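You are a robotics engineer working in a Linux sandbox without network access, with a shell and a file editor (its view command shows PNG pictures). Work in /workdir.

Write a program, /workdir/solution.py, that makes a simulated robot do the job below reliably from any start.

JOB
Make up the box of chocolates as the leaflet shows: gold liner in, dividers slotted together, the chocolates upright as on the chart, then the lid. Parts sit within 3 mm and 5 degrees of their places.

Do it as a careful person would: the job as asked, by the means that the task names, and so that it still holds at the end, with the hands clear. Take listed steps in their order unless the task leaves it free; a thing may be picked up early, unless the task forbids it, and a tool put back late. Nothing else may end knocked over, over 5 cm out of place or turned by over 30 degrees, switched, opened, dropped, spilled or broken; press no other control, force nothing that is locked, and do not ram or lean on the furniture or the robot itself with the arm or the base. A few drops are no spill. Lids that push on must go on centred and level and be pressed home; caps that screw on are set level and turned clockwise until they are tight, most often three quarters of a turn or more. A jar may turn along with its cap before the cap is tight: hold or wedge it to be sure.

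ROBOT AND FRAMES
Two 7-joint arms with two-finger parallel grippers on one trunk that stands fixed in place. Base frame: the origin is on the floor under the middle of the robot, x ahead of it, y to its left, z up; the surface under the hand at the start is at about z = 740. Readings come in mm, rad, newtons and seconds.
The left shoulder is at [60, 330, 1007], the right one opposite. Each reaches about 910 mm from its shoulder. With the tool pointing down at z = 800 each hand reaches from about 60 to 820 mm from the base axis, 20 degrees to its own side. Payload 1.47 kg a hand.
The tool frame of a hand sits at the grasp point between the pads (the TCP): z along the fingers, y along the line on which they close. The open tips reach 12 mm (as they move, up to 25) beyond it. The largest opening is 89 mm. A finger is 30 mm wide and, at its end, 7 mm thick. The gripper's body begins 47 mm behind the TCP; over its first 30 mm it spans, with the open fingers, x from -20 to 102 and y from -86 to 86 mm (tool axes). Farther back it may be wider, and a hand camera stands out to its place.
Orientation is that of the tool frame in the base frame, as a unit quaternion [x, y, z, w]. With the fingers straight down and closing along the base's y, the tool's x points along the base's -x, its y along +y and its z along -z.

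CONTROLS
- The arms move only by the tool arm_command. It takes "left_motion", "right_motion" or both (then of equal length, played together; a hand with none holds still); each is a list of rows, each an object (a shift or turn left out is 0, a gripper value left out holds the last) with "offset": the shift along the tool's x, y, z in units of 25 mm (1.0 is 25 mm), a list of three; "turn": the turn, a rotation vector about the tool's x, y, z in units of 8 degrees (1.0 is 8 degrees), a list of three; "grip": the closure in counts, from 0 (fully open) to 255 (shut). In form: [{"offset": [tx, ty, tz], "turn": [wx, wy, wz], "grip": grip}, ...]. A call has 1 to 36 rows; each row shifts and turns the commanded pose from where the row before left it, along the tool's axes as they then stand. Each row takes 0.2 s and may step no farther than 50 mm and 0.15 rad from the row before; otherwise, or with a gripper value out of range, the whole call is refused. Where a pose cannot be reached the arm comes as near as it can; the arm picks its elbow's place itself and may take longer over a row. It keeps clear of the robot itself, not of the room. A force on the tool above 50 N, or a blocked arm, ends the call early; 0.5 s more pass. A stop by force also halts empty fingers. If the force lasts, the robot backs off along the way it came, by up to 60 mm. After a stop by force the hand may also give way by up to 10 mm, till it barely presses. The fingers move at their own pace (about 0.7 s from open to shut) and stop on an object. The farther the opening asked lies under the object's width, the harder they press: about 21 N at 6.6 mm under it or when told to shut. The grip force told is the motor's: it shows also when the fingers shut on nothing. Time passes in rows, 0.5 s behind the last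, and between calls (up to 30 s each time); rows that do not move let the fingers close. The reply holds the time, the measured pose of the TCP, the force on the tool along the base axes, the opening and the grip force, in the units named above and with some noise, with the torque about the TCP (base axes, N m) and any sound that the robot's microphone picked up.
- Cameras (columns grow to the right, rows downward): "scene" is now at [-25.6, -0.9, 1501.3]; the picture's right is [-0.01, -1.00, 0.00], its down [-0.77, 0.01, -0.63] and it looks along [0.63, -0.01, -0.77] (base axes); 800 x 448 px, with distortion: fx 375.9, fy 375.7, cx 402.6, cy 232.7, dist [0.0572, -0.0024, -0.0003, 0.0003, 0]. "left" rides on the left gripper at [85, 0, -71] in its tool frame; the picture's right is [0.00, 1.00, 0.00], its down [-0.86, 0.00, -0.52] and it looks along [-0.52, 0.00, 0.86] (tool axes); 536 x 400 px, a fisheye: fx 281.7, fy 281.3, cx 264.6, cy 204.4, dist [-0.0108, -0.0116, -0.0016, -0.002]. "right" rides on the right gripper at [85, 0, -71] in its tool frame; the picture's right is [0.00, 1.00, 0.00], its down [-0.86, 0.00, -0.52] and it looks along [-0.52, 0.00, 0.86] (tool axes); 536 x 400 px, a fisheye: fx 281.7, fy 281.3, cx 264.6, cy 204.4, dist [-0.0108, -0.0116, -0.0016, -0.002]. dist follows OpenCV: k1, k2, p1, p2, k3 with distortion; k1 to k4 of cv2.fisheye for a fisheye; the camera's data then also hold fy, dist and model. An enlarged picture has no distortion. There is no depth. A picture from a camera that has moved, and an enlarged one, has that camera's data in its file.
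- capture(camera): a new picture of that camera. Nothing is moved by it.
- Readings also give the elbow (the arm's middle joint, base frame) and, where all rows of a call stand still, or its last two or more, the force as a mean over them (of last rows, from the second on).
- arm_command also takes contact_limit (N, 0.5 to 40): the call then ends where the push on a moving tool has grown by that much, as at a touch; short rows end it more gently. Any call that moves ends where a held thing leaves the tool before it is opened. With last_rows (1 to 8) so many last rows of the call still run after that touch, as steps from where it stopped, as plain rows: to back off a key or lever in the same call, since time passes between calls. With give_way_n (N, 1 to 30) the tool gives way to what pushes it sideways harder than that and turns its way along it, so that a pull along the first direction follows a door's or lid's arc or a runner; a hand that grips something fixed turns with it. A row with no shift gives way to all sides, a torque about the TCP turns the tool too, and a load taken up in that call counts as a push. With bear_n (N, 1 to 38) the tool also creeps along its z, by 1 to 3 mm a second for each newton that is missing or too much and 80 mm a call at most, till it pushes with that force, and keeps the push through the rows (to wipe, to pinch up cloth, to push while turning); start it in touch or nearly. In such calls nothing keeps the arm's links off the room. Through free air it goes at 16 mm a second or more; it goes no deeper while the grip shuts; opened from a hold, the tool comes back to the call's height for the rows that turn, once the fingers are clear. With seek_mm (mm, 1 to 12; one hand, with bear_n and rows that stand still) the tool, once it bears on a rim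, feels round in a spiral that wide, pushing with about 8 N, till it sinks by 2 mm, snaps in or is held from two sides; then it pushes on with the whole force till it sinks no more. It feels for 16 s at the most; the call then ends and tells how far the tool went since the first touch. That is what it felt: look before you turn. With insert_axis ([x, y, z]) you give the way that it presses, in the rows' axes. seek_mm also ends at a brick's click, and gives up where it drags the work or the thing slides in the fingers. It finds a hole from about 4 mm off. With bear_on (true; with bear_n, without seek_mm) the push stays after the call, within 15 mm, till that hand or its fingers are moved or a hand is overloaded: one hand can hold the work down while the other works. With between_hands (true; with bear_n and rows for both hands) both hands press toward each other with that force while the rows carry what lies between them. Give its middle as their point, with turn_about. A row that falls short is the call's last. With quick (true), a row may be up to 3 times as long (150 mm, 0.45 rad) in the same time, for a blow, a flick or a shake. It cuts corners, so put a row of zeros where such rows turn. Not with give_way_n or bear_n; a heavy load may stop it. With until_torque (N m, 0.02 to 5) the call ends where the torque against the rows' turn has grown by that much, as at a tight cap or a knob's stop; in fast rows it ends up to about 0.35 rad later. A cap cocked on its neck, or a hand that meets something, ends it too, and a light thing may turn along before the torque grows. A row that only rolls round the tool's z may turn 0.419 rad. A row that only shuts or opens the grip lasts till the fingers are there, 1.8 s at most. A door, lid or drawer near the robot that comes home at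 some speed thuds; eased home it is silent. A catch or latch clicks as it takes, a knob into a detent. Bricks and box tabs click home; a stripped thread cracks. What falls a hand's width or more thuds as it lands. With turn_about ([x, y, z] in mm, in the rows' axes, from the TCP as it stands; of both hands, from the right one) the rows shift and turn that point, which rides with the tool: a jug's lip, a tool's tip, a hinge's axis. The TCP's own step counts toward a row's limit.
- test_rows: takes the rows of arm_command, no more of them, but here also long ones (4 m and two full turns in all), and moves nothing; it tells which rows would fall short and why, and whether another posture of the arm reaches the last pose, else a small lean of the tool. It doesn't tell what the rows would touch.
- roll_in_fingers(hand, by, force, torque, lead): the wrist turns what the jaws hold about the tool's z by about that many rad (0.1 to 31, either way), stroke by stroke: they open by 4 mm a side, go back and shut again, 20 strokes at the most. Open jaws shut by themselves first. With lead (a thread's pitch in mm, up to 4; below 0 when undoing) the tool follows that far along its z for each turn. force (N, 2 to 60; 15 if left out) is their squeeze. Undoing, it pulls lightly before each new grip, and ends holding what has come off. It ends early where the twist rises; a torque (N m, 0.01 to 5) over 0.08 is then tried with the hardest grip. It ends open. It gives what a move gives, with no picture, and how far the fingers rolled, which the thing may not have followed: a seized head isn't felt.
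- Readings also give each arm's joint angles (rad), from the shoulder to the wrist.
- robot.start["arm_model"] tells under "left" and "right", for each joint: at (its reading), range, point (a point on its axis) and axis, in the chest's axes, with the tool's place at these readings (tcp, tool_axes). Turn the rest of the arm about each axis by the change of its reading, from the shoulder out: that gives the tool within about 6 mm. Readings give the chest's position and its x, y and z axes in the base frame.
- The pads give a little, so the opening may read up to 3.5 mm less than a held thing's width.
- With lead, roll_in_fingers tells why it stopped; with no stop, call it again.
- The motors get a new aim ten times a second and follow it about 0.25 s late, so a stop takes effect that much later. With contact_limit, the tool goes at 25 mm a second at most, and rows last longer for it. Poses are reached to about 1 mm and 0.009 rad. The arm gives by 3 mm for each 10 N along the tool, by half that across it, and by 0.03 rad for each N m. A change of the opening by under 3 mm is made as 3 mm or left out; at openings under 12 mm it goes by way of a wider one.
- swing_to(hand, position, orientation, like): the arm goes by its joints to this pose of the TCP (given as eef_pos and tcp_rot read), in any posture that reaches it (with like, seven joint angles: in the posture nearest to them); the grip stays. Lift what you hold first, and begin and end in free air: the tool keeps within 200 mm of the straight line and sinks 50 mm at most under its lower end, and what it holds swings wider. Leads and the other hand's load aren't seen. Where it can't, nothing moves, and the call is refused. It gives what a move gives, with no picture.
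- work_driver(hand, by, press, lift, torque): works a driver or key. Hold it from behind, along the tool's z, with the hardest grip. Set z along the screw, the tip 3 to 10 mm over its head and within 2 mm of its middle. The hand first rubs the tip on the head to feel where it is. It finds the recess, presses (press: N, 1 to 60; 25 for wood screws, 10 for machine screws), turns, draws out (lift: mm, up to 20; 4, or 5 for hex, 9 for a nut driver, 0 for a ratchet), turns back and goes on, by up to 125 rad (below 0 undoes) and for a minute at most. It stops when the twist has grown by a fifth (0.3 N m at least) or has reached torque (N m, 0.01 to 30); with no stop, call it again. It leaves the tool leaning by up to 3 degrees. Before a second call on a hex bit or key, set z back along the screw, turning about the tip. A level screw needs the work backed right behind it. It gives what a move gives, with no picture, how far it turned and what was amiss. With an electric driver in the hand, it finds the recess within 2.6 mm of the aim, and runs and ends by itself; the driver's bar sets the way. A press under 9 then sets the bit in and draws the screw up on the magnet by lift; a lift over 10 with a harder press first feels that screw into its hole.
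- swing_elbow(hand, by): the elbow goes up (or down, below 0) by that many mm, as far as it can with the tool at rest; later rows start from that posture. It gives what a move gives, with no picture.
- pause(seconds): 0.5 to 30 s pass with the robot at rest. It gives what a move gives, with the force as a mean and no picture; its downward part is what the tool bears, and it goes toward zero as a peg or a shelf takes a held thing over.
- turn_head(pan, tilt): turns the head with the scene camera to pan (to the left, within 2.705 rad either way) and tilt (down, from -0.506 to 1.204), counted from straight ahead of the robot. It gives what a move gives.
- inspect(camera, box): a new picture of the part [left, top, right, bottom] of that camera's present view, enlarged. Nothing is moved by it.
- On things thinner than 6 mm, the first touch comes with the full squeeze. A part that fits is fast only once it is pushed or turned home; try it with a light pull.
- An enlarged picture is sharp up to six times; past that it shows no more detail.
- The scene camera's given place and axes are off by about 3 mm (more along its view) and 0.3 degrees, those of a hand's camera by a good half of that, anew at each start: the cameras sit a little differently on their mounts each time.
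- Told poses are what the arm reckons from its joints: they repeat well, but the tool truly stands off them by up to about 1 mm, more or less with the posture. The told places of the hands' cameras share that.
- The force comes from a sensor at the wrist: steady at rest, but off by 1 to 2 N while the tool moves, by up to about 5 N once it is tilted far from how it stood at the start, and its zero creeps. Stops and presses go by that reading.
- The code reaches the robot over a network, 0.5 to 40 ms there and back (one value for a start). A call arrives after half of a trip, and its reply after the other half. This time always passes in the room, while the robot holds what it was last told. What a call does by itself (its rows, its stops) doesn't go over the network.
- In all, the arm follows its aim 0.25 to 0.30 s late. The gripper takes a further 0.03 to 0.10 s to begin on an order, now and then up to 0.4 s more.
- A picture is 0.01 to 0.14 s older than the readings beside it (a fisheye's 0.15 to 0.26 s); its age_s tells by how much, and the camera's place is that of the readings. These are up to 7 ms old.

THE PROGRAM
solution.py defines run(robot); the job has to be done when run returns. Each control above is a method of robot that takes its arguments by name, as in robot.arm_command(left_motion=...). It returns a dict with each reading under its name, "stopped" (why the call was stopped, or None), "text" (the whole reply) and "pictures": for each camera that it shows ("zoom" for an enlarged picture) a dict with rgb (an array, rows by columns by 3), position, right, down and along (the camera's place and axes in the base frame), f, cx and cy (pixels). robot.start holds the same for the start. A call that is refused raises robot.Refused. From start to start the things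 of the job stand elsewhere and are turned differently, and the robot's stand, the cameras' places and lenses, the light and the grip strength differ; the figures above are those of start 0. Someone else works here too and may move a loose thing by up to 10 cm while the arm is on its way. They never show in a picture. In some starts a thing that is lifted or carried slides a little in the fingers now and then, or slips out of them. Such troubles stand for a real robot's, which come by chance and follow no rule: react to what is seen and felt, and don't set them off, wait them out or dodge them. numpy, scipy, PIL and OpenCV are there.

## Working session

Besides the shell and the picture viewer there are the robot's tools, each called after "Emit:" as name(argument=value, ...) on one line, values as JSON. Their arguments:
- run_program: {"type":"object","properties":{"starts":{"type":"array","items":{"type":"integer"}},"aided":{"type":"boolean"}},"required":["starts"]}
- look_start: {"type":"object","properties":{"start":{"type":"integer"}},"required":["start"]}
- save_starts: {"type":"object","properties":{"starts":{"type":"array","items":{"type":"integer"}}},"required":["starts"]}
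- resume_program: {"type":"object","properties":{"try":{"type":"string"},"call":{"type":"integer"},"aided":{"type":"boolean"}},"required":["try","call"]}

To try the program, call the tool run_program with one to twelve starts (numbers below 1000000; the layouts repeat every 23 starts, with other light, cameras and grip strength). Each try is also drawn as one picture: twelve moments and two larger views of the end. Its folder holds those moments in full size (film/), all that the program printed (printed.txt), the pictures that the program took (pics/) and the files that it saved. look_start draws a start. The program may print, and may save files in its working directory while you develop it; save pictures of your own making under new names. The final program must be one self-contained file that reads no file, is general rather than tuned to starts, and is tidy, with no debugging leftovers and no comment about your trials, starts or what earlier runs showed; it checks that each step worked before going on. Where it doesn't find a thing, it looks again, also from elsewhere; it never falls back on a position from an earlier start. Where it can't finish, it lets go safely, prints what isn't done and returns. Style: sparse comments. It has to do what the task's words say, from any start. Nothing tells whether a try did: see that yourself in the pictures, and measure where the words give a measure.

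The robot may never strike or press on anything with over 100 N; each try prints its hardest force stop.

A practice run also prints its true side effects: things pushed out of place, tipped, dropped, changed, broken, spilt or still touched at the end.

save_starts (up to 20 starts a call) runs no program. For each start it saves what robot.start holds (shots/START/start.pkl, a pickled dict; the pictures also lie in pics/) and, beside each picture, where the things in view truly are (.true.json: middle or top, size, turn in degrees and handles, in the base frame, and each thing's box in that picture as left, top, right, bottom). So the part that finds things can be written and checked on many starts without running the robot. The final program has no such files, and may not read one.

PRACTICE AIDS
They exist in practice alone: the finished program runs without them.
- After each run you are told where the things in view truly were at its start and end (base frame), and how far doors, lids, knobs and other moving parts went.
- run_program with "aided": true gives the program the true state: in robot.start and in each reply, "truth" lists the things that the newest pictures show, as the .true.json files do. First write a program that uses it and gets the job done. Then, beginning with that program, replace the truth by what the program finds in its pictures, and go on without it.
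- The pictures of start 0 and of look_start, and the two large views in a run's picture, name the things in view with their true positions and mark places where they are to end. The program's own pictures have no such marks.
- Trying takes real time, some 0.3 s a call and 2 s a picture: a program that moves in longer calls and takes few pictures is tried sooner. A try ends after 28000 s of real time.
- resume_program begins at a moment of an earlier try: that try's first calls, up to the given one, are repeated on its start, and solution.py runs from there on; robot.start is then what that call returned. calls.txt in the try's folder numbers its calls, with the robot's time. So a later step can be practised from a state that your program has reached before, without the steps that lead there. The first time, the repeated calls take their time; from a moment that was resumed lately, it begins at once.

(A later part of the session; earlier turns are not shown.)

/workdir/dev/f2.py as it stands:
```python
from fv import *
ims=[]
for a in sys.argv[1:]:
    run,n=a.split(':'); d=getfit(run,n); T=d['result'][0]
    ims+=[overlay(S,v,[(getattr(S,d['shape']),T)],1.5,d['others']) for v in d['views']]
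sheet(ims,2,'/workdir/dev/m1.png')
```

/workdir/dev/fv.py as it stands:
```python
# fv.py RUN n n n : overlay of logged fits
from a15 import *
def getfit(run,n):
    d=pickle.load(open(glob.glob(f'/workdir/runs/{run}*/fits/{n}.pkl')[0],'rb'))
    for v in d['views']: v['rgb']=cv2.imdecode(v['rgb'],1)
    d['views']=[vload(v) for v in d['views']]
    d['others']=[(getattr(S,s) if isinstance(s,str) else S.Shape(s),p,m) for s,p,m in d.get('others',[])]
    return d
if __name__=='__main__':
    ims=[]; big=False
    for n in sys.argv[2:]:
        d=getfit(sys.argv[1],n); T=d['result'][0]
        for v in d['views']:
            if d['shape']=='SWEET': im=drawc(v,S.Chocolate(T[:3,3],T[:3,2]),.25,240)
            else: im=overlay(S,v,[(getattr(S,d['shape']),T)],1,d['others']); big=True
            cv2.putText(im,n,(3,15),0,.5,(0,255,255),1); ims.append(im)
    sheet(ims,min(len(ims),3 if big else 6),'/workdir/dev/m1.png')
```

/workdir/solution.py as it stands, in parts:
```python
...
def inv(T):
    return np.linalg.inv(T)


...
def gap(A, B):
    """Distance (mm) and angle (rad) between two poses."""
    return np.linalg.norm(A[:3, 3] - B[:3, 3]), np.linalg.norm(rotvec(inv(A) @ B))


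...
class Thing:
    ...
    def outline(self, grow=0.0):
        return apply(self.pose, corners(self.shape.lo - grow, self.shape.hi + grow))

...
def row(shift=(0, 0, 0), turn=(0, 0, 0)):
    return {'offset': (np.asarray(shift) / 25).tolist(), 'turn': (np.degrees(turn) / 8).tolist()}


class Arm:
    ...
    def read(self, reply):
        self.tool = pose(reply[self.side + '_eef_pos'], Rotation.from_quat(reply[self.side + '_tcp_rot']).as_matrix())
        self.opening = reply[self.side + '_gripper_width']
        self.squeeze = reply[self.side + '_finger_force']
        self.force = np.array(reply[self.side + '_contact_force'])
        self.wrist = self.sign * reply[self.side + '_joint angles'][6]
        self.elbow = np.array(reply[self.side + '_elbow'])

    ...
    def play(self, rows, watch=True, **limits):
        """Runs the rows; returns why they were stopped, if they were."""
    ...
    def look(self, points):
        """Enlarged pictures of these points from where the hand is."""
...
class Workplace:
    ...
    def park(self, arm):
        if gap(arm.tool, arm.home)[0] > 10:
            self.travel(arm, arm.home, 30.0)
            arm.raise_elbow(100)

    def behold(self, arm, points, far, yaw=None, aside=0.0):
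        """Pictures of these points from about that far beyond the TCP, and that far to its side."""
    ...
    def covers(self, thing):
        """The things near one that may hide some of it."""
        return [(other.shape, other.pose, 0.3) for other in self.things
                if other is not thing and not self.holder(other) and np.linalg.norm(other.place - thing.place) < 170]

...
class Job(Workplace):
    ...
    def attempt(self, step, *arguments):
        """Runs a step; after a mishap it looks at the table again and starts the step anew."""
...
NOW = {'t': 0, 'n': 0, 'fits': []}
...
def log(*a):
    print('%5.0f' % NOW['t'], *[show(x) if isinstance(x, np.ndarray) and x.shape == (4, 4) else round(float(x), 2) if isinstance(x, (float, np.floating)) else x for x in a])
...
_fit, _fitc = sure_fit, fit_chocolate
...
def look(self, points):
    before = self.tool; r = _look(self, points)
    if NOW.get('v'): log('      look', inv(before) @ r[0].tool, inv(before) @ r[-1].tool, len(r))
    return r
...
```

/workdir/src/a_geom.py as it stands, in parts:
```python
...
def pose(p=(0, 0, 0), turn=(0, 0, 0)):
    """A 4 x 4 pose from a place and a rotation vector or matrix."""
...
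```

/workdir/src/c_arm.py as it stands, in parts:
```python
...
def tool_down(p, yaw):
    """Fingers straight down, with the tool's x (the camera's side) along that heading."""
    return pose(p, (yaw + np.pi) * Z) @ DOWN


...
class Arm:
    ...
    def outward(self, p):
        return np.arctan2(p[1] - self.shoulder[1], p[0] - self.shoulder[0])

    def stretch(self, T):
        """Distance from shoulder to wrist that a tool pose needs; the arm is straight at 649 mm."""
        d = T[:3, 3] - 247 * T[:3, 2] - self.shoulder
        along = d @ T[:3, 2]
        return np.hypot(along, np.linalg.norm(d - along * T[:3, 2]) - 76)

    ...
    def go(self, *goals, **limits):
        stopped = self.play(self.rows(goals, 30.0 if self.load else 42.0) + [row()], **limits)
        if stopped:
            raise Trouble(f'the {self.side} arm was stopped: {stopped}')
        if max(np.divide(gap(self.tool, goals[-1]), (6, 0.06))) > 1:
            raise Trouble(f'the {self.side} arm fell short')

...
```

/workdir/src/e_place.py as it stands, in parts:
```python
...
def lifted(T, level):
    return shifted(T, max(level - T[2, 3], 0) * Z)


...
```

```bash
cd /workdir; cat src/b_fit.py src/b_parts.py
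```

```text
# ---------------------------------------------------------------- pictures

def lens(cam, local):
    """Pixels of points given in the camera's axes, with the lens's distortion."""
    x, y, z = np.moveaxis(local, -1, 0)
    k = cam['dist']
    if cam['model'] == 'fisheye':
        r = np.maximum(np.hypot(x, y), 1e-9)
        t = np.arctan2(r, z)
        g = t * (1 + k[0] * t ** 2 + k[1] * t ** 4 + k[2] * t ** 6 + k[3] * t ** 8) / r
    else:
        r2 = (x * x + y * y) / z ** 2
        g = (1 + k[0] * r2 + k[1] * r2 ** 2) / z
    return np.stack([cam['f'] * g * x + cam['cx'], cam['fy'] * g * y + cam['cy']], -1)


def camera_pose(cam):
    u, _, v = np.linalg.svd(np.stack([cam['right'], cam['down'], cam['along']], 1))
    return pose(cam['position'], u @ v)


class View:
    """An enlarged (undistorted) picture; screens are the shapes and poses of what the hand has before it."""

    def __init__(self, picture, T, screens=()):
        self.rgb = picture['rgb'].astype(np.float32)
        self.f, self.centre = picture['f'], np.array([picture['cx'], picture['cy']])
        self.size = np.array(self.rgb.shape[1::-1])
        self.T, self.screens = T, screens

    @property
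    def place(self):
        return self.T[:3, 3]

    def move(self, change):
        self.T, self.screens = change @ self.T, [(shape, change @ T) for shape, T in self.screens]

    def local(self, points):
        return (np.asarray(points, float) - self.place) @ self.T[:3, :3]

    def project(self, points):
        p = self.local(points)
        return self.f * p[..., :2] / np.maximum(p[..., 2:], 1.0) + self.centre

    def rays(self, uv):
        d = (np.asarray(uv, float) - self.centre) / self.f
        return np.concatenate([d, np.ones_like(d[..., :1])], -1) @ self.T[:3, :3].T

    def at_height(self, uv, z):
        d = self.rays(uv)
        return self.place + d * (z - self.place[2]) / d[..., 2:]

    def inside(self, uv, margin=3):
        return ((uv > margin) & (uv < self.size - 1 - margin)).all(-1)

    def hidden(self, points, grow=2.0):
        covered = np.zeros(np.shape(points)[:-1], bool)
        for shape, T in self.screens:
            covered |= shape.hit(T, self.place, points - self.place, grow) < 1
        return covered

    def sample(self, uv, image=None):
        image = self.rgb if image is None else image
        grid = np.asarray(uv, np.float32).reshape(-1, uv.shape[-2], 2)
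        out = cv2.remap(image, grid, None, cv2.INTER_LINEAR, borderMode=cv2.BORDER_REPLICATE)
        return out.reshape(uv.shape[:-1] + image.shape[2:])


def tint(rgb, colour):
    """How strongly a colour tends to that of a material; the light's colour only adds a constant."""
    return np.log(rgb + 12) @ np.array(colour, np.float32)


# ---------------------------------------------------------------- fitting a shape's edges to pictures

class Edges:
    """The contrast across each visible piece of a shape's edges, and how a change of pose moves the piece."""

    def __init__(self, view, shape, T, pivot, others, reach):
        points = apply(T, shape.points)
        uv = view.project(points)
        rays = points - view.place
        seen = view.inside(uv) & (shape.hit(T, view.place, rays, -0.12) > 0.999) & ~view.hidden(points, 1.0 + reach / 3)
        for other, place, margin in others:
            seen &= other.hit(place, view.place, rays, margin) > 0.999
        run = uv[:, -1] - uv[:, 0]
        keep = (seen.sum(1) >= 5) & (np.linalg.norm(run, axis=1) > 2)
        self.count = int(keep.sum())
        if not self.count:
            return
        uv, seen = uv[keep], seen[keep]
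        normal = unit(run[keep] @ [[0, 1], [-1, 0]])
        mid = (points[keep] * seen[..., None]).sum(1) / seen.sum(1)[:, None]
        self.uv = view.project(mid)
        slope = np.stack([((view.project(mid + 0.01 * d) - self.uv) * normal).sum(1) for d in pivot[:3, :3].T], 1) / 0.01
        self.scale = np.linalg.norm(slope, axis=1)
        slope /= self.scale[:, None]
        self.jacobian = np.hstack([slope, np.cross(apply(inv(pivot), mid), slope)])
        self.step = reach / 30
        offsets = np.arange(-30, 31) * self.step
        across = uv[:, :, None] + (self.scale[:, None] * offsets)[:, None, :, None] * normal[:, None, None]
        pixel = 1 / np.median(self.scale)
        blur = max(0.6, 0.7 * self.step / pixel)
        profile = view.sample(across, cv2.GaussianBlur(view.rgb, (0, 0), blur))
        profile = (profile * seen[..., None, None]).sum(1) / seen.sum(1)[:, None, None]
        width = 2.5 * np.hypot(blur, 0.7) / (self.scale[:, None] * self.step)
        self.contrast = np.linalg.norm(np.gradient(profile, axis=1), axis=2) * width / (profile.mean((1, 2))[:, None] + 30)
        sides = [np.isfinite(shape.hit(T, view.place, view.rays(self.uv + s * normal * self.scale[:, None])))
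                 for s in (-0.3, 0.3)]
        outline = sides[1].astype(int) - sides[0]
        rise = np.gradient(tint(profile, shape.colour), axis=1) * width * outline[:, None]
        self.score = self.contrast / (self.contrast + 0.2) + (1 + 2 * (reach > 7)) * rise / (abs(rise) + 0.3)

    def nearest(self, spread):
        """Offset (mm) and strength of the picture's edge beside each piece."""
        c = self.contrast
        peak = (c[:, 1:-1] > c[:, :-2]) & (c[:, 1:-1] >= c[:, 2:])
        weight = peak * c[:, 1:-1] * np.exp(-0.5 * (np.arange(-29, 30) * self.step / spread) ** 2)
        i, rows = weight.argmax(1) + 1, np.arange(self.count)
        a, b, d = c[rows, i - 1], c[rows, i], c[rows, i + 1]
        offset = (i - 30 + np.clip(0.5 * (a - d) / np.minimum(a - 2 * b + d, -1e-9), -1, 1)) * self.step
        return offset, np.where(weight.max(1) > 0, b / (b + 0.15), 0)


def search(found, spread, size, count=1200):
    """The change of pose that scores best, from ever tighter samples round the best so far."""
    score, jacobian = np.vstack([e.score for e in found]), np.vstack([e.jacobian for e in found])
    step, rows = found[0].step, np.arange(len(score))
    tries = RANDOM.normal(size=(2 * count, 6)) * spread * 1.2
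    for width, keep in ((0.45, 80), (0.3, 50), (0.2, 25), (0.12, 10), (0.07, 1)):
        width *= size
        soft = ndimage.grey_dilation(score, structure=-0.3 * (np.arange(-8, 9)[None] * step / width) ** 2)
        at = np.clip(tries @ jacobian.T / step + 30, 0, 59.999)
        low = at.astype(int)
        value = (soft[rows, low] * (1 + low - at) + soft[rows, low + 1] * (at - low)).sum(1)
        best = tries[np.argsort(0.25 * ((tries / spread) ** 2).sum(1) - value)[:keep]]
        shape = np.linalg.cholesky(np.linalg.inv(jacobian.T @ jacobian / len(rows) / width ** 2 * 6 + np.diag(spread ** -2)))
        tries = np.vstack([best, RANDOM.choice(best, count) + RANDOM.normal(size=(count, 6)) * RANDOM.random((count, 1)) @ shape.T])
    return best[0]


def fit(views, shape, start, spread, others=(), pivot=None):
    """Fits a shape's pose. spread: how unsure its place (mm) and turn (rad) are, in its own frame or the pivot's.
    Returns the pose and the share of its edges that the pictures bear out."""
    first = pivot = start if pivot is None else pivot
    offset = inv(pivot) @ start
    loose = spread = np.array(spread, float)
    levers = np.append(np.ones(3), [np.linalg.norm(np.cross(apply(offset, shape.corners), d), axis=1).max() for d in (X, Y, Z)])

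    def edges(reach):
        found = [Edges(view, shape, pivot @ offset, pivot, others, reach) for view in views]
        return [e for e in found if e.count]

    while True:
        size = (loose * levers).max()
        found = edges(max(3.5 * size, 2.0))
        if sum(e.count for e in found) < 4:
            return start, 0.0
        change = search(found, loose, size)
        pivot = pivot @ pose(change[:3], change[3:])
        if size < 0.6:
            break
        loose = np.minimum(loose, 0.42 * size / levers)
    for near in (0.45, 0.3, 0.3):
        found = edges(1.5)
        if not found:
            return start, 0.0
        jacobian = np.vstack([e.jacobian for e in found])
        noise = np.concatenate([np.maximum(0.12, 0.4 / e.scale) for e in found])
        aside, strength = np.hstack([e.nearest(np.maximum(near, 1 / np.median(e.scale))) for e in found])
        moved = inv(first) @ pivot
        moved = np.concatenate([moved[:3, 3], rotvec(moved)])
        change = np.zeros(6)
        for _ in range(5):
            miss = (aside - jacobian @ change) / noise
            weight = strength / (1 + miss ** 2 / 2) ** 2 / noise ** 2 / 2
            change = np.linalg.solve((jacobian.T * weight) @ jacobian + np.diag(spread ** -2),
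                                     jacobian.T @ (weight * aside) - moved / spread ** 2)
        pivot = pivot @ pose(change[:3], change[3:])
    return pivot @ offset, float(np.mean((abs(miss) < 3) & (strength > 0.3)))


def sure_fit(views, shape, start, spread, others=(), pivot=None):
    """The same, tried again from farther afield as long as the result is doubtful."""
    T, quality = fit(views, shape, start, spread, others, pivot)
    for wider in (2, 3, 3, 5):
        if quality < 0.92:
            again = fit(views, shape, start, np.multiply(spread, wider), others, pivot)[0]
            again = fit(views, shape, again, spread, others, None if pivot is None else again @ inv(start) @ pivot)
            T, quality = again if again[1] > quality + 0.03 else (T, quality)
    return T, quality


# ---------------------------------------------------------------- the parts

RED, GOLD, PINK, WHITE, WOOD = (1, -1, 0), (-1, 1.25, -0.25), (0.6, -1, 0.4), (-0.5, 0, 0.5), (1.2, 0.5, -1.7)
OVER = pose(18 * Z, np.pi * X)


def divider(length, slots, colour, flip=False):
    """A strip with slots in its top or (flip) bottom edge. Its short edges count thrice: they alone place it lengthwise."""
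    half = length / 2
    blocks, edges = [((-half, -1, 0), (half, 1, 9))], ring(half, 1, 0)
    edges += [((x, y, 0), (x, y, 18)) for x in (-half, half) for y in (-1, 1)]
    edges += [((x + side, y, 9), (x + side, y, 15)) for x in slots for side in (-1.5, 1.5) for y in (-1, 1)]
    for a, b in np.reshape([-half, *np.add.outer(slots, [-1.5, 1.5]).ravel(), half], (-1, 2)):
        blocks.append(((a, -1, 9), (b, 1, 15)))
        a, b = a + 1.5 * (a > -half), b - 1.5 * (b < half)
        blocks.append(((a, -1, 15), (b, 1, 18)))
        edges += [np.add(edge, (a + b) / 2 * X) for edge in ring((b - a) / 2, 1, 18)]
    edges += 2 * [(p, q) for p, q in edges if p[1] != q[1]]
    T = OVER if flip else np.eye(4)
    shape = Shape(np.sort(apply(T, blocks), 1), apply(T, edges), colour)
    shape.slots = apply(T, [(x, 0, z) for x in slots for z in (12, 14, 16)])
    return shape


def liner():
    blocks, edges = tray(170, 128, 20.7, 1.72, 2.1)
    for x in (-80.8, 80.8):
        for y in (-23.5, -18.5, 18.5, 23.5):
            blocks.append(((x - 2.5, y - 1, 0), (x + 2.5, y + 1, 18)))
            edges += [np.add(edge, (x, y, 0)) for edge in ring(2.5, 1, 18)]
    return Shape(blocks, edges, GOLD)


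def lid():
    blocks, edges = slab((-89, -68, 0), (89, 68, 21))
    for s in (-1, 1):
        for side in (-7, 7):
            edges += [((s * 35, side, 21.1), (s * 88, side, 21.1)), ((side, s * 12, 21.1), (side, s * 67, 21.1))]
    return Shape(blocks + [((-31, -9.5, 21), (31, 9.5, 39))], edges, RED)


BOX, LINER, LID = Shape(*tray(178, 135.8, 13.8, 2.76, 3.6), RED), liner(), lid()
LONG, SHORT = divider(165, (-42, 0, 42), WHITE), divider(123, (-21, 21), PINK, True)
BOARD = Shape(*slab((-170, -430, 0), (170, 430, 8)), WOOD, piece=24)
RACK, LEAFLET = Shape([((-46, -52, -5), (46, 112, 7))]), Shape([((0, -218, 0), (8, 218, 303))])
CHART = Shape([((-93, -67, -2), (93, 67, 0))])
SWEET = Shape([((-a, -b, -10.5), (a, b, 11.5)) for a, b in ((13.5, 6), (11, 11), (6, 13.5))])

TABLE, CELL = 740.0, 2.0
MAP = np.stack(np.meshgrid(np.arange(200, 1100, CELL), np.arange(-660, 660, CELL), [756.0], indexing='ij'), -1)[:, :, 0]


def cells(points):
    index = np.rint((np.asarray(points)[..., :2] - MAP[0, 0, :2]) / CELL).astype(int)
    return tuple(np.moveaxis(np.clip(index, 0, np.array(MAP.shape[:2]) - 1), -1, 0))


class Thing:
    def __init__(self, shape, T, name=''):
        self.shape, self.pose, self.name = shape, T, name

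    @property
    def place(self):
        return self.pose[:3, 3]

    @property
    def middle(self):
        return apply(self.pose, (self.shape.lo + self.shape.hi) / 2)

    @property
    def tilt(self):
        return angle(self.pose[:3, 2], Z)

    def outline(self, grow=0.0):
        return apply(self.pose, corners(self.shape.lo - grow, self.shape.hi + grow))

    def top(self):
        """A map of the thing's height."""
        heights = np.zeros(MAP.shape[:2])
        i, j = cells(self.outline(1.0))
        part = np.s_[i.min():i.max() + 1, j.min():j.max() + 1]
        sky = self.place + 1e6 * Z
        heights[part] = np.maximum(sky[2] - 0.3 - self.shape.hit(self.pose, sky, unit(MAP[part] - sky), 0.3), 0)
        return heights


def fit_strip(views, shape, line, others, taken):
    """Fits a divider that stands, leans or lies near the x axis of `line`, but not at the places taken by others,
    and tells its long edges apart by the slots."""
    fits = []
    for roll, rise in 10 * [(0, 9), (np.pi / 2, 1), (0.8, 7), (-0.8, 7)]:
        T = line @ pose(RANDOM.normal(size=3) * [4, 7, 4] + rise * Z, roll * X)
        T = fit(views, shape, T @ pose(-9 * Z), [5, 4, 4, 0.3, 0.05, 0.05], others, T)[0]
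        T, quality = fit(views, shape, T, [3, 1, 1, 0.1, 0.01, 0.01], others, T @ pose(9 * Z))
        fits.append((T, quality * all(abs(apply(inv(place) @ T, 9 * Z) - 9 * Z)[1:].max() > 4 or angle(T[:3, 0], place[:3, 0]) % 3 > 0.14
                                      for place in taken)))

    def slotted(T):
        contrast = 0.0
        for view in views:
            points = apply(T, shape.slots + 5 * X * [[[-1]], [[0]], [[1]]])
            left, slot, right = np.log(view.sample(view.project(points)) + 12)
            seen = view.inside(view.project(points[1])) & ~view.hidden(points[1])
            contrast += seen @ np.minimum(*[np.linalg.norm(slot - side, axis=1) for side in (left, right)])
        return contrast

    T = max(fits, key=lambda result: result[1])[0]
    T = max((T, T @ OVER), key=slotted)
    return fit(views, shape, T, [2, 0.5, 0.5, 0.05, 0.005, 0.005], others, T @ pose(9 * Z))
```

```bash
cd /workdir/dev; python3 f2.py 036_start117:39 036_start121:3 036_start117:28; python3 -c "
from PIL import Image; print(Image.open('m1.png').size)"
```

```text
(1608, 2412)
```

View /workdir/dev/m1.png

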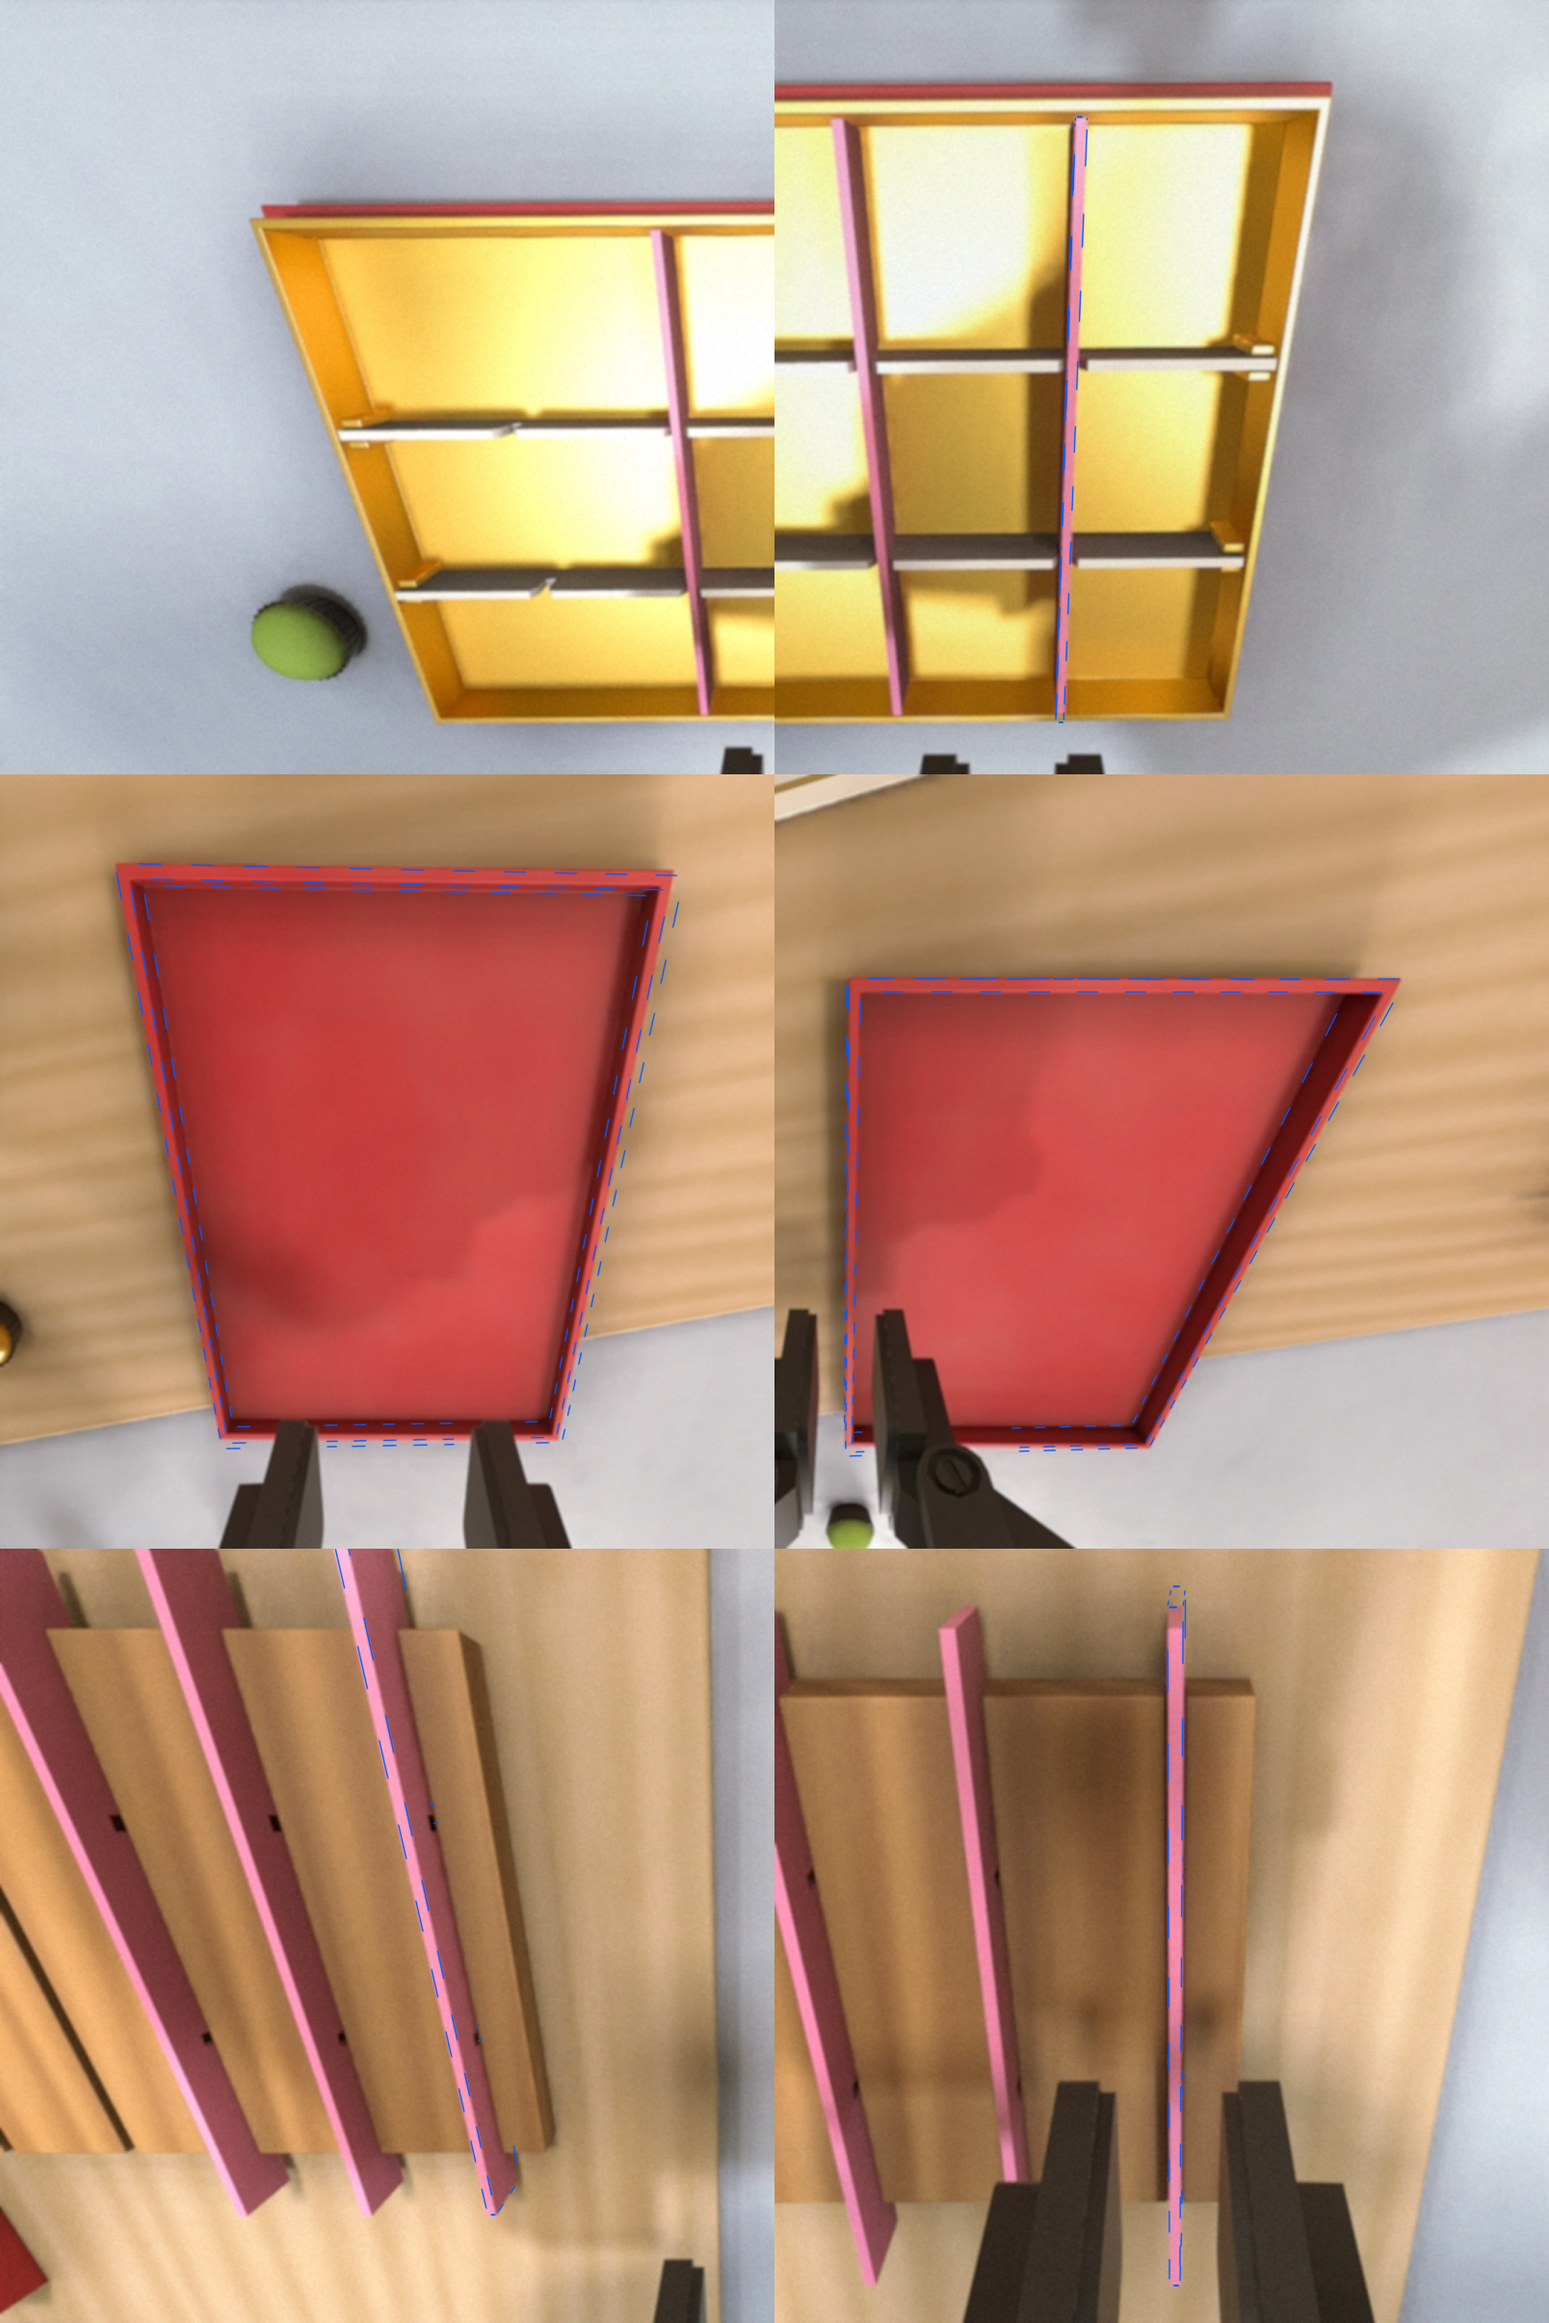

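```bash
cd /workdir; cat mk.sh; cat > dev/e25.py <<'E'
def work(self):
    self.attempt(self.begin)
    for thing in (self.box, self.lid, self.liner):
        for arm in self.arms:
            try:
                for yaw in (None, 2.0):
                    self.park(arm)
                    views = self.behold(arm, thing.outline(16), 120, yaw, 0)
                    out = []
                    for k in range(3):
                        T, q = _fit(views, thing.shape, thing.pose, [3, 3, 1, .003, .003, .03], self.covers(thing))
                        out.append(T); before = arm.tool
                        arm.play([row()])
                        views = arm.look(thing.outline(16))
                    log(thing.name, arm.side, yaw, 'q', q, '1st', inv(out[2]) @ out[0], '2nd', inv(out[2]) @ out[1], 'vs head', inv(thing.pose) @ out[2])
            except Trouble as t:
                log(t)
    # wrist flip
    arm = self.arms[0]
    for arm in self.arms:
        self.park(arm)
        log(arm.reply[arm.side + '_joint angles'])
        t = NOW['t']
        r = self.robot.swing_to(hand=arm.side, position=arm.home[:3, 3].tolist(), orientation=Rotation.from_matrix(arm.home[:3, :3]).as_quat().tolist(), like=[-0.67, -0.6, 0, 2.47, 3.0, -1.25, 3.0])
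        arm.read(r); log('flipped', NOW['t'] - t, arm.reply[arm.side + '_joint angles'], r['text'][:200])
        t = NOW['t']
        r = self.robot.swing_to(hand=arm.side, position=arm.home[:3, 3].tolist(), orientation=Rotation.from_matrix(arm.home[:3, :3]).as_quat().tolist(), like=[-0.67, -0.6, 0, 2.47, 0, 1.25, 0])
        arm.read(r); log('back', NOW['t'] - t, arm.reply[arm.side + '_joint angles'], gap(arm.tool, arm.home))
Job.work = work
E
./mk.sh dev/e25.py; python3 -c "import ast;ast.parse(open('solution.py').read())" && echo ok
```

```text
#!/bin/bash
cd /workdir; cat src/*.py dev/hook.py "$@" > solution.py; python3 -c "import ast;ast.parse(open('solution.py').read())"
ok
```

Emit:
run_program(starts=[121,117])

```text
start 121: the program ran to its end; ended at 205 s after 226 calls; force stops 0; side effects: none; picture: runs/037_start121/film.png
truly, at the start (base frame, mm): red box bottom middle [590.0, -1.0, 754.0], turned -12.0 degrees; gold liner middle [787.0, 280.0, 758.0], turned -90.0 degrees; long divider middle [670.0, -230.0, 762.0], turned -90.0 degrees; long divider middle [700.0, -230.0, 762.0], turned -90.0 degrees; short divider middle [580.0, -230.0, 762.0], turned -90.0 degrees; short divider middle [610.0, -230.0, 762.0], turned -90.0 degrees; short divider middle [640.0, -230.0, 762.0], turned -90.0 degrees; raspberry chocolate middle [649.0, 266.0, 758.0], turned -11.0 degrees; white chocolate middle [571.0, 345.0, 758.0], turned -140.0 degrees; green tea chocolate middle [432.0, 100.0, 750.0], turned 65.0 degrees; dark chocolate middle [566.0, 457.0, 758.0], turned 3.0 degrees; gold foil chocolate middle [580.0, 155.0, 758.0], turned -15.0 degrees; strawberry chocolate middle [658.0, 372.0, 758.0], turned 57.0 degrees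; strawberry chocolate middle [559.0, 292.0, 758.0], turned -164.0 degrees; gold foil chocolate middle [795.0, 120.0, 760.0], turned 79.0 degrees; dark chocolate middle [753.0, 442.0, 758.0], turned -27.0 degrees
truly, at the end (base frame, mm): red box bottom middle [590.0, -1.0, 754.0], turned -12.0 degrees; gold liner middle [787.0, 280.0, 758.0], turned -90.0 degrees; long divider middle [670.0, -230.0, 762.0], turned -90.0 degrees; long divider middle [700.0, -230.0, 762.0], turned -90.0 degrees; short divider middle [580.0, -230.0, 762.0], turned -90.0 degrees; short divider middle [610.0, -230.0, 762.0], turned -90.0 degrees; short divider middle [640.0, -230.0, 762.0], turned -90.0 degrees; raspberry chocolate middle [649.0, 266.0, 758.0], turned -11.0 degrees; white chocolate middle [571.0, 345.0, 758.0], turned -140.0 degrees; green tea chocolate middle [432.0, 100.0, 750.0], turned 65.0 degrees; dark chocolate middle [566.0, 457.0, 758.0], turned 3.0 degrees; gold foil chocolate middle [580.0, 155.0, 758.0], turned -15.0 degrees; strawberry chocolate middle [658.0, 372.0, 758.0], turned 57.0 degrees; strawberry chocolate middle [559.0, 292.0, 758.0], turned -164.0 degrees; gold foil chocolate middle [795.0, 120.0, 760.0], turned 79.0 degrees; dark chocolate middle [753.0, 442.0, 758.0], turned -27.0 degrees

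start 117: the program ran to its end; ended at 136 s after 143 calls; force stops 0; side effects: none; picture: runs/037_start117/film.png
truly, at the start (base frame, mm): red box bottom middle [554.0, -30.0, 753.0], turned 91.0 degrees; gold liner middle [905.0, 249.0, 758.0], turned 94.0 degrees; long divider middle [720.0, -330.0, 762.0], turned -90.0 degrees; long divider middle [750.0, -330.0, 762.0], turned -90.0 degrees; short divider middle [630.0, -330.0, 762.0], turned -90.0 degrees; short divider middle [660.0, -330.0, 762.0], turned -90.0 degrees; short divider middle [690.0, -330.0, 762.0], turned -90.0 degrees; raspberry chocolate middle [665.0, -69.0, 758.0], turned 51.0 degrees; white chocolate middle [579.0, 204.0, 758.0], turned 103.0 degrees; green tea chocolate middle [613.0, 99.0, 758.0], turned -65.0 degrees; dark chocolate middle [601.0, 347.0, 758.0], turned 50.0 degrees; gold foil chocolate middle [685.0, 83.0, 758.0], turned -73.0 degrees; strawberry chocolate middle [626.0, 266.0, 758.0], turned 140.0 degrees; strawberry chocolate middle [678.0, 278.0, 758.0], turned 105.0 degrees; gold foil chocolate middle [795.0, -177.0, 759.0], turned 157.0 degrees; dark chocolate middle [786.0, 298.0, 758.0], turned -40.0 degrees
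truly, at the end (base frame, mm): red box bottom middle [554.0, -30.0, 753.0], turned 91.0 degrees; gold liner middle [905.0, 249.0, 758.0], turned 94.0 degrees; long divider middle [720.0, -330.0, 762.0], turned -90.0 degrees; long divider middle [750.0, -330.0, 762.0], turned -90.0 degrees; short divider middle [630.0, -330.0, 762.0], turned -90.0 degrees; short divider middle [660.0, -330.0, 762.0], turned -90.0 degrees; short divider middle [690.0, -330.0, 762.0], turned -90.0 degrees; raspberry chocolate middle [665.0, -69.0, 758.0], turned 51.0 degrees; white chocolate middle [579.0, 204.0, 758.0], turned 103.0 degrees; green tea chocolate middle [613.0, 99.0, 758.0], turned -65.0 degrees; dark chocolate middle [601.0, 347.0, 758.0], turned 50.0 degrees; gold foil chocolate middle [685.0, 83.0, 758.0], turned -73.0 degrees; strawberry chocolate middle [626.0, 266.0, 758.0], turned 140.0 degrees; strawberry chocolate middle [678.0, 278.0, 758.0], turned 105.0 degrees; gold foil chocolate middle [795.0, -177.0, 759.0], turned 157.0 degrees; dark chocolate middle [786.0, 298.0, 758.0], turned -40.0 degrees
```

```bash
cd /workdir; cat runs/037*/log.txt | grep -v "fit #\|elbow" | cut -c1-230
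```

```text
   31 look_round 12 box [554.07 -30.5  745.53] [-3.99 -4.02 91.1 ] board [745.57 -69.75 739.96] [-0.  -0.   0.1]
   46 box left None q 0.95 1st [ 0.25 -0.37  0.34] [-0.04  0.01  0.04] 2nd [ 0.01  0.   -0.03] [-0.01 -0.    0.01] vs head [ 1.52  0.82 -0.93] [ 0.05 -0.03 -0.22]
   57 box left 2.0 q 0.97 1st [ 0.5  -0.23  0.13] [-0.04 -0.06 -0.  ] 2nd [-0.02  0.    0.06] [ 0.03  0.   -0.  ] vs head [ 0.02  0.07 -1.12] [-0.03  0.1  -0.25]
   68 box right None q 0.97 1st [-0.01  0.06 -0.07] [-0.01 -0.06 -0.08] 2nd [ 0.01 -0.06 -0.03] [-0.02 -0.01 -0.01] vs head [ 0.51 -0.14 -0.73] [0.16 0.01 0.05]
   80 box right 2.0 q 1.0 1st [-0.08 -0.11  0.24] [ 0.01 -0.   -0.09] 2nd [ 0.   -0.01  0.02] [0.01 0.02 0.01] vs head [ 0.01 -0.13 -0.71] [-0.01  0.05 -0.06]
   80 there is no place to look from
   92 lid right None q 0.96 1st [-0.07 -0.23  0.84] [-0.   -0.03 -0.09] 2nd [0.02 0.   0.05] [-0.02 -0.01  0.01] vs head [ 1.33  2.51 -0.4 ] [ 0.07  0.09 -0.04]
  105 lid right 2.0 q 0.95 1st [ 0.01  0.86 -1.38] [0.3  0.05 0.07] 2nd [ 0.01  0.01 -0.01] [ 0.02 -0.03  0.01] vs head [ 0.22  2.32 -0.58] [ 0.06  0.07 -0.16]
  116 liner left None q 0.99 1st [ 0.27 -0.32  1.03] [ 0.05 -0.04  0.01] 2nd [0.04 0.02 0.04] [-0.02  0.01  0.  ] vs head [-1.47  2.26 -0.94] [ 0.05  0.04 -0.37]
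  128 liner left 2.0 q 0.99 1st [ 0.34 -0.22  1.  ] [-0.02 -0.07  0.05] 2nd [ 0.06  0.01 -0.06] [-0.02 -0.04  0.02] vs head [-1.89  2.37 -0.91] [ 0.05  0.04 -0.43]
  128 there is no place to look from
  132 [-0.29, -0.63, -0.302, 2.478, -0.19, 1.276, 0.19]
  133 flipped 1.2 [-0.653, -0.59, -0.016, 2.475, -0.007, 1.257, 0.005] time_s: 133.2
left_eef_pos: [300.1, 520.2, 1000.2]
left_tcp_rot: [0.945, 0.328, -0.001, 0.001]
left_contact_force: [-0.2, 0.2, -0.2]
left_torque: [-0.02, -0.02, -0.01]
left_gripper_width: 30.4
left_fi
  134 back 0.7 [-0.651, -0.59, -0.016, 2.475, -0.007, 1.257, 0.007] (np.float64(0.3605551275463863), np.float64(0.00327982367713113))
  134 [-0.419, -0.599, -0.209, 2.47, -0.12, 1.264, 0.106]
  135 flipped 1.0 [-0.642, -0.59, -0.024, 2.477, -0.012, 1.253, 0.01] time_s: 134.9
left_eef_pos: [299.9, 520.3, 1000.3]
left_tcp_rot: [0.945, 0.328, 0.0, 0.001]
left_contact_force: [0.2, 0.2, -0.3]
left_torque: [-0.02, 0.03, -0.02]
left_gripper_width: 30.4
left_finger_
  136 back 0.8 [-0.641, -0.59, -0.024, 2.477, -0.014, 1.253, 0.01] (np.float64(0.4582575694955642), np.float64(0.0037610376193052105))
  136 end, real 102 s
   27 look_round 12 box [590.06  -1.1  747.56] [  0.27   0.15 167.52] board [694.95  30.09 740.01] [-0.    0.   -0.01]
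   42 box left None q 0.97 1st [-0.34 -0.37  0.4 ] [-0.01  0.11  0.09] 2nd [ 0.01 -0.01 -0.04] [ 0.02 -0.02  0.02] vs head [ 1.05  0.1  -0.48] [-0.15  0.19 -0.47]
   53 box left 2.0 q 0.96 1st [-0.2   0.64  0.13] [ 0.04  0.1  -0.05] 2nd [-0.05 -0.04 -0.06] [0.   0.02 0.01] vs head [ 0.75  0.33 -1.04] [-0.02 -0.03 -0.31]
   64 box right None q 1.0 1st [-0.14  0.09 -0.14] [ 0.06 -0.06 -0.03] 2nd [-0.02  0.1  -0.15] [-0.02 -0.05 -0.01] vs head [ 0.12  0.31 -0.26] [-0.    0.03 -0.03]
   77 box right 2.0 q 0.99 1st [ 0.08  0.22 -0.1 ] [ 0.04 -0.01  0.05] 2nd [0.02 0.01 0.03] [-0.01 -0.   -0.01] vs head [-0.39  0.32 -0.16] [-0.01  0.07 -0.06]
   97 lid left None q 0.86 1st [ 0.04 -0.25  0.81] [-0.02 -0.19 -0.06] 2nd [-0.01 -0.01 -0.02] [ 0.   -0.03 -0.  ] vs head [-0.08  2.18 -0.31] [-0.05  0.03 -0.32]
  117 lid left 2.0 q 0.85 1st [ 0.57 -0.27  1.27] [ 0.19 -0.59 -0.12] 2nd [ 0.02 -0.    0.02] [ 0.03 -0.02  0.01] vs head [ 0.17  2.31 -0.54] [-0.06 -0.01 -0.31]
  129 lid right None q 0.96 1st [-0.07  0.03  0.25] [ 0.03 -0.15 -0.12] 2nd [ 0.04  0.01 -0.08] [ 0.   -0.02  0.02] vs head [0.44 1.51 0.1 ] [0.04 0.12 0.04]
  143 lid right 2.0 q 0.96 1st [-0.01  0.01  0.08] [ 0.04 -0.2  -0.06] 2nd [-0.   -0.01  0.01] [ 0. -0. -0.] vs head [0.01 1.01 0.27] [ 0.04  0.16 -0.08]
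  154 liner left None q 0.96 1st [ 0.65 -0.27  0.8 ] [-0.06  0.    0.01] 2nd [0.01 0.03 0.07] [ 0.    0.04 -0.02] vs head [-1.7   1.95  0.7 ] [-0.02 -0.04 -0.44]
  164 liner left 2.0 q 0.98 1st [1.29 0.1  0.85] [-0.06 -0.03  0.  ] 2nd [-0.02  0.02 -0.11] [-0.02  0.   -0.  ] vs head [-1.91  1.91  0.87] [-0.02 -0.15 -0.34]
  177 liner right None q 0.96 1st [ 0.05 -0.11 -0.15] [-0.05 -0.09 -0.04] 2nd [-0.02  0.01 -0.02] [-0.    0.02  0.01] vs head [-1.85  1.22  0.29] [ 0.06  0.1  -0.14]
  195 liner right 2.0 q 0.98 1st [ 0.1  -0.64  1.13] [-0.03 -0.35 -0.18] 2nd [-0.    0.   -0.01] [-0.   -0.01  0.01] vs head [-1.66  1.35  0.37] [ 0.05  0.04 -0.05]
  195 [-1.108, -0.641, 0.356, 2.477, 0.218, 1.279, -0.213]
  197 flipped 1.4 [-0.653, -0.592, -0.012, 2.478, -0.009, 1.253, 0.007] time_s: 196.8
left_eef_pos: [300.2, 519.9, 1000.3]
left_tcp_rot: [0.945, 0.328, 0.001, 0.0]
left_contact_force: [-0.1, 0.9, 0.3]
left_torque: [-0.13, -0.01, -0.01]
left_gripper_width: 30.8
left_finger
  198 back 0.8 [-0.654, -0.593, -0.01, 2.48, -0.007, 1.253, 0.007] (np.float64(0.17320508075692712), np.float64(0.0022124653944998168))
  203 [-0.675, -0.593, 0.003, 2.475, 0.0, 1.26, 0.0]
  204 flipped 0.8 [-0.674, -0.59, 0.005, 2.477, 0.0, 1.255, 0.002] time_s: 203.8
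left_eef_pos: [300.0, 520.0, 1000.1]
left_tcp_rot: [0.945, 0.328, 0.001, 0.0]
left_contact_force: [0.1, 0.9, 0.2]
left_torque: [-0.14, 0.01, -0.01]
left_gripper_width: 30.8
left_finger_f
  205 back 0.8 [-0.674, -0.59, 0.005, 2.477, 0.0, 1.255, 0.002] (np.float64(0.14142135623734164), np.float64(0.003464756098391165))
  205 end, real 176 s
```

```bash
cd /workdir; grep -B14 "^  361   picked" runs/036_start120/log.txt | cut -c1-150 | grep "pack_choc\|picked\|set_aside"; cat > dev/e25.py <<'E'
NOM = [-0.67, -0.6, 0, 2.47, 0, 1.25, 0]
def swing(arm, T, like):
    t = NOW['t']
    try:
        r = arm.robot.swing_to(hand=arm.side, position=T[:3, 3].tolist(), orientation=Rotation.from_matrix(T[:3, :3]).as_quat().tolist(), like=like)
        arm.read(r); log('swing', NOW['t'] - t, arm.reply[arm.side + '_joint angles'], gap(arm.tool, T), r['stopped'])
    except arm.robot.Refused as e:
        log('refused', e)
def work(self):
    for arm in self.arms: arm.go(lifted(arm.tool, 1000), arm.home)
    for arm in self.arms:
        J = lambda: arm.reply[arm.side + '_joint angles']
        for x, y, tw in ((420, 220, 0.0), (450, 200, 0.1), (430, 180, -0.1), (500, 150, 0.2), (480, 100, -0.25), (420, 220, 0.03)):
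            try:
                p = np.array([x, y * arm.sign, 900.])
                base = tool_down(p, arm.outward(p) + tw)
                arm.go(base, base @ pose(turn=1.1 * Y)); log('pitched', x, y, tw, arm.stretch(arm.tool), J())
                p = np.array([445, 204 * arm.sign, 900.])
                base = tool_down(p, arm.outward(p))
                arm.go(base @ pose(turn=-0.5 * Y)); log('back', J())
            except Trouble as t:
                log(t, J(), arm.reply['text'][-400:])
            if abs(J()[4]) > 1.6:
                try:
                    p = np.array([650, 50 * arm.sign, 900.])
                    arm.go(tool_down(p, arm.outward(p) + 1), tool_down(p, arm.outward(p) - 1)); log('out', J())
                except Trouble as t:
                    log(t, J(), repr(arm.reply['stopped']), list(arm.reply), arm.reply['text'][-500:])
                swing(arm, arm.home, NOM)
                if abs(J()[4]) > 1.6:
                    try: arm.go(arm.home)
                    except Trouble as t: log(t, J())
                    swing(arm, arm.home, NOM)
        arm.go(arm.home)
Job.work = work
E
./mk.sh dev/e25.py && echo ok
```

```text
  337   picked left w 26.5 N 10.7 split [-0.06 -1.1   0.    0.08] stretch 227 turn -1.6
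  337 set_aside
  346 pack_chocolate chocolate [446.22 203.7  750.5 ]
  361   picked left w 26.5 N 11.1 split [-0.34 -1.05  0.    0.  ] stretch 210 turn -1.6
ok
```

Emit:
run_program(starts=[120])

```text
start 120: the program ran to its end; ended at 125 s after 32 calls; force stops 0; side effects: none; picture: runs/038_start120/film.png
truly, at the start (base frame, mm): red box bottom middle [581.0, 76.0, 754.0], turned 159.0 degrees; gold liner middle [787.0, 330.0, 758.0], turned -90.0 degrees; long divider middle [670.0, -180.0, 762.0], turned -90.0 degrees; long divider middle [700.0, -180.0, 762.0], turned -90.0 degrees; short divider middle [580.0, -180.0, 762.0], turned -90.0 degrees; short divider middle [610.0, -180.0, 762.0], turned -90.0 degrees; short divider middle [640.0, -180.0, 762.0], turned -90.0 degrees; raspberry chocolate middle [590.0, 312.0, 758.0], turned 116.0 degrees; white chocolate middle [637.0, 419.0, 758.0], turned 3.0 degrees; green tea chocolate middle [485.0, 275.0, 750.0], turned -36.0 degrees; dark chocolate middle [580.0, 496.0, 758.0], turned -60.0 degrees; gold foil chocolate middle [613.0, 249.0, 758.0], turned -50.0 degrees; strawberry chocolate middle [631.0, 362.0, 758.0], turned 100.0 degrees; strawberry chocolate middle [513.0, 350.0, 754.0], turned 99.0 degrees; gold foil chocolate middle [723.0, 34.0, 760.0], turned -47.0 degrees; dark chocolate middle [824.0, 449.0, 758.0], turned 157.0 degrees
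truly, at the end (base frame, mm): red box bottom middle [581.0, 76.0, 754.0], turned 159.0 degrees; gold liner middle [787.0, 330.0, 758.0], turned -90.0 degrees; long divider middle [670.0, -180.0, 762.0], turned -90.0 degrees; long divider middle [700.0, -180.0, 762.0], turned -90.0 degrees; short divider middle [580.0, -180.0, 762.0], turned -90.0 degrees; short divider middle [610.0, -180.0, 762.0], turned -90.0 degrees; short divider middle [640.0, -180.0, 762.0], turned -90.0 degrees; raspberry chocolate middle [590.0, 312.0, 758.0], turned 116.0 degrees; white chocolate middle [637.0, 419.0, 758.0], turned 3.0 degrees; green tea chocolate middle [485.0, 275.0, 750.0], turned -36.0 degrees; dark chocolate middle [580.0, 496.0, 758.0], turned -60.0 degrees; gold foil chocolate middle [613.0, 249.0, 758.0], turned -50.0 degrees; strawberry chocolate middle [631.0, 362.0, 758.0], turned 100.0 degrees; strawberry chocolate middle [513.0, 350.0, 754.0], turned 99.0 degrees; gold foil chocolate middle [723.0, 34.0, 760.0], turned -47.0 degrees; dark chocolate middle [824.0, 449.0, 758.0], turned 157.0 degrees
```

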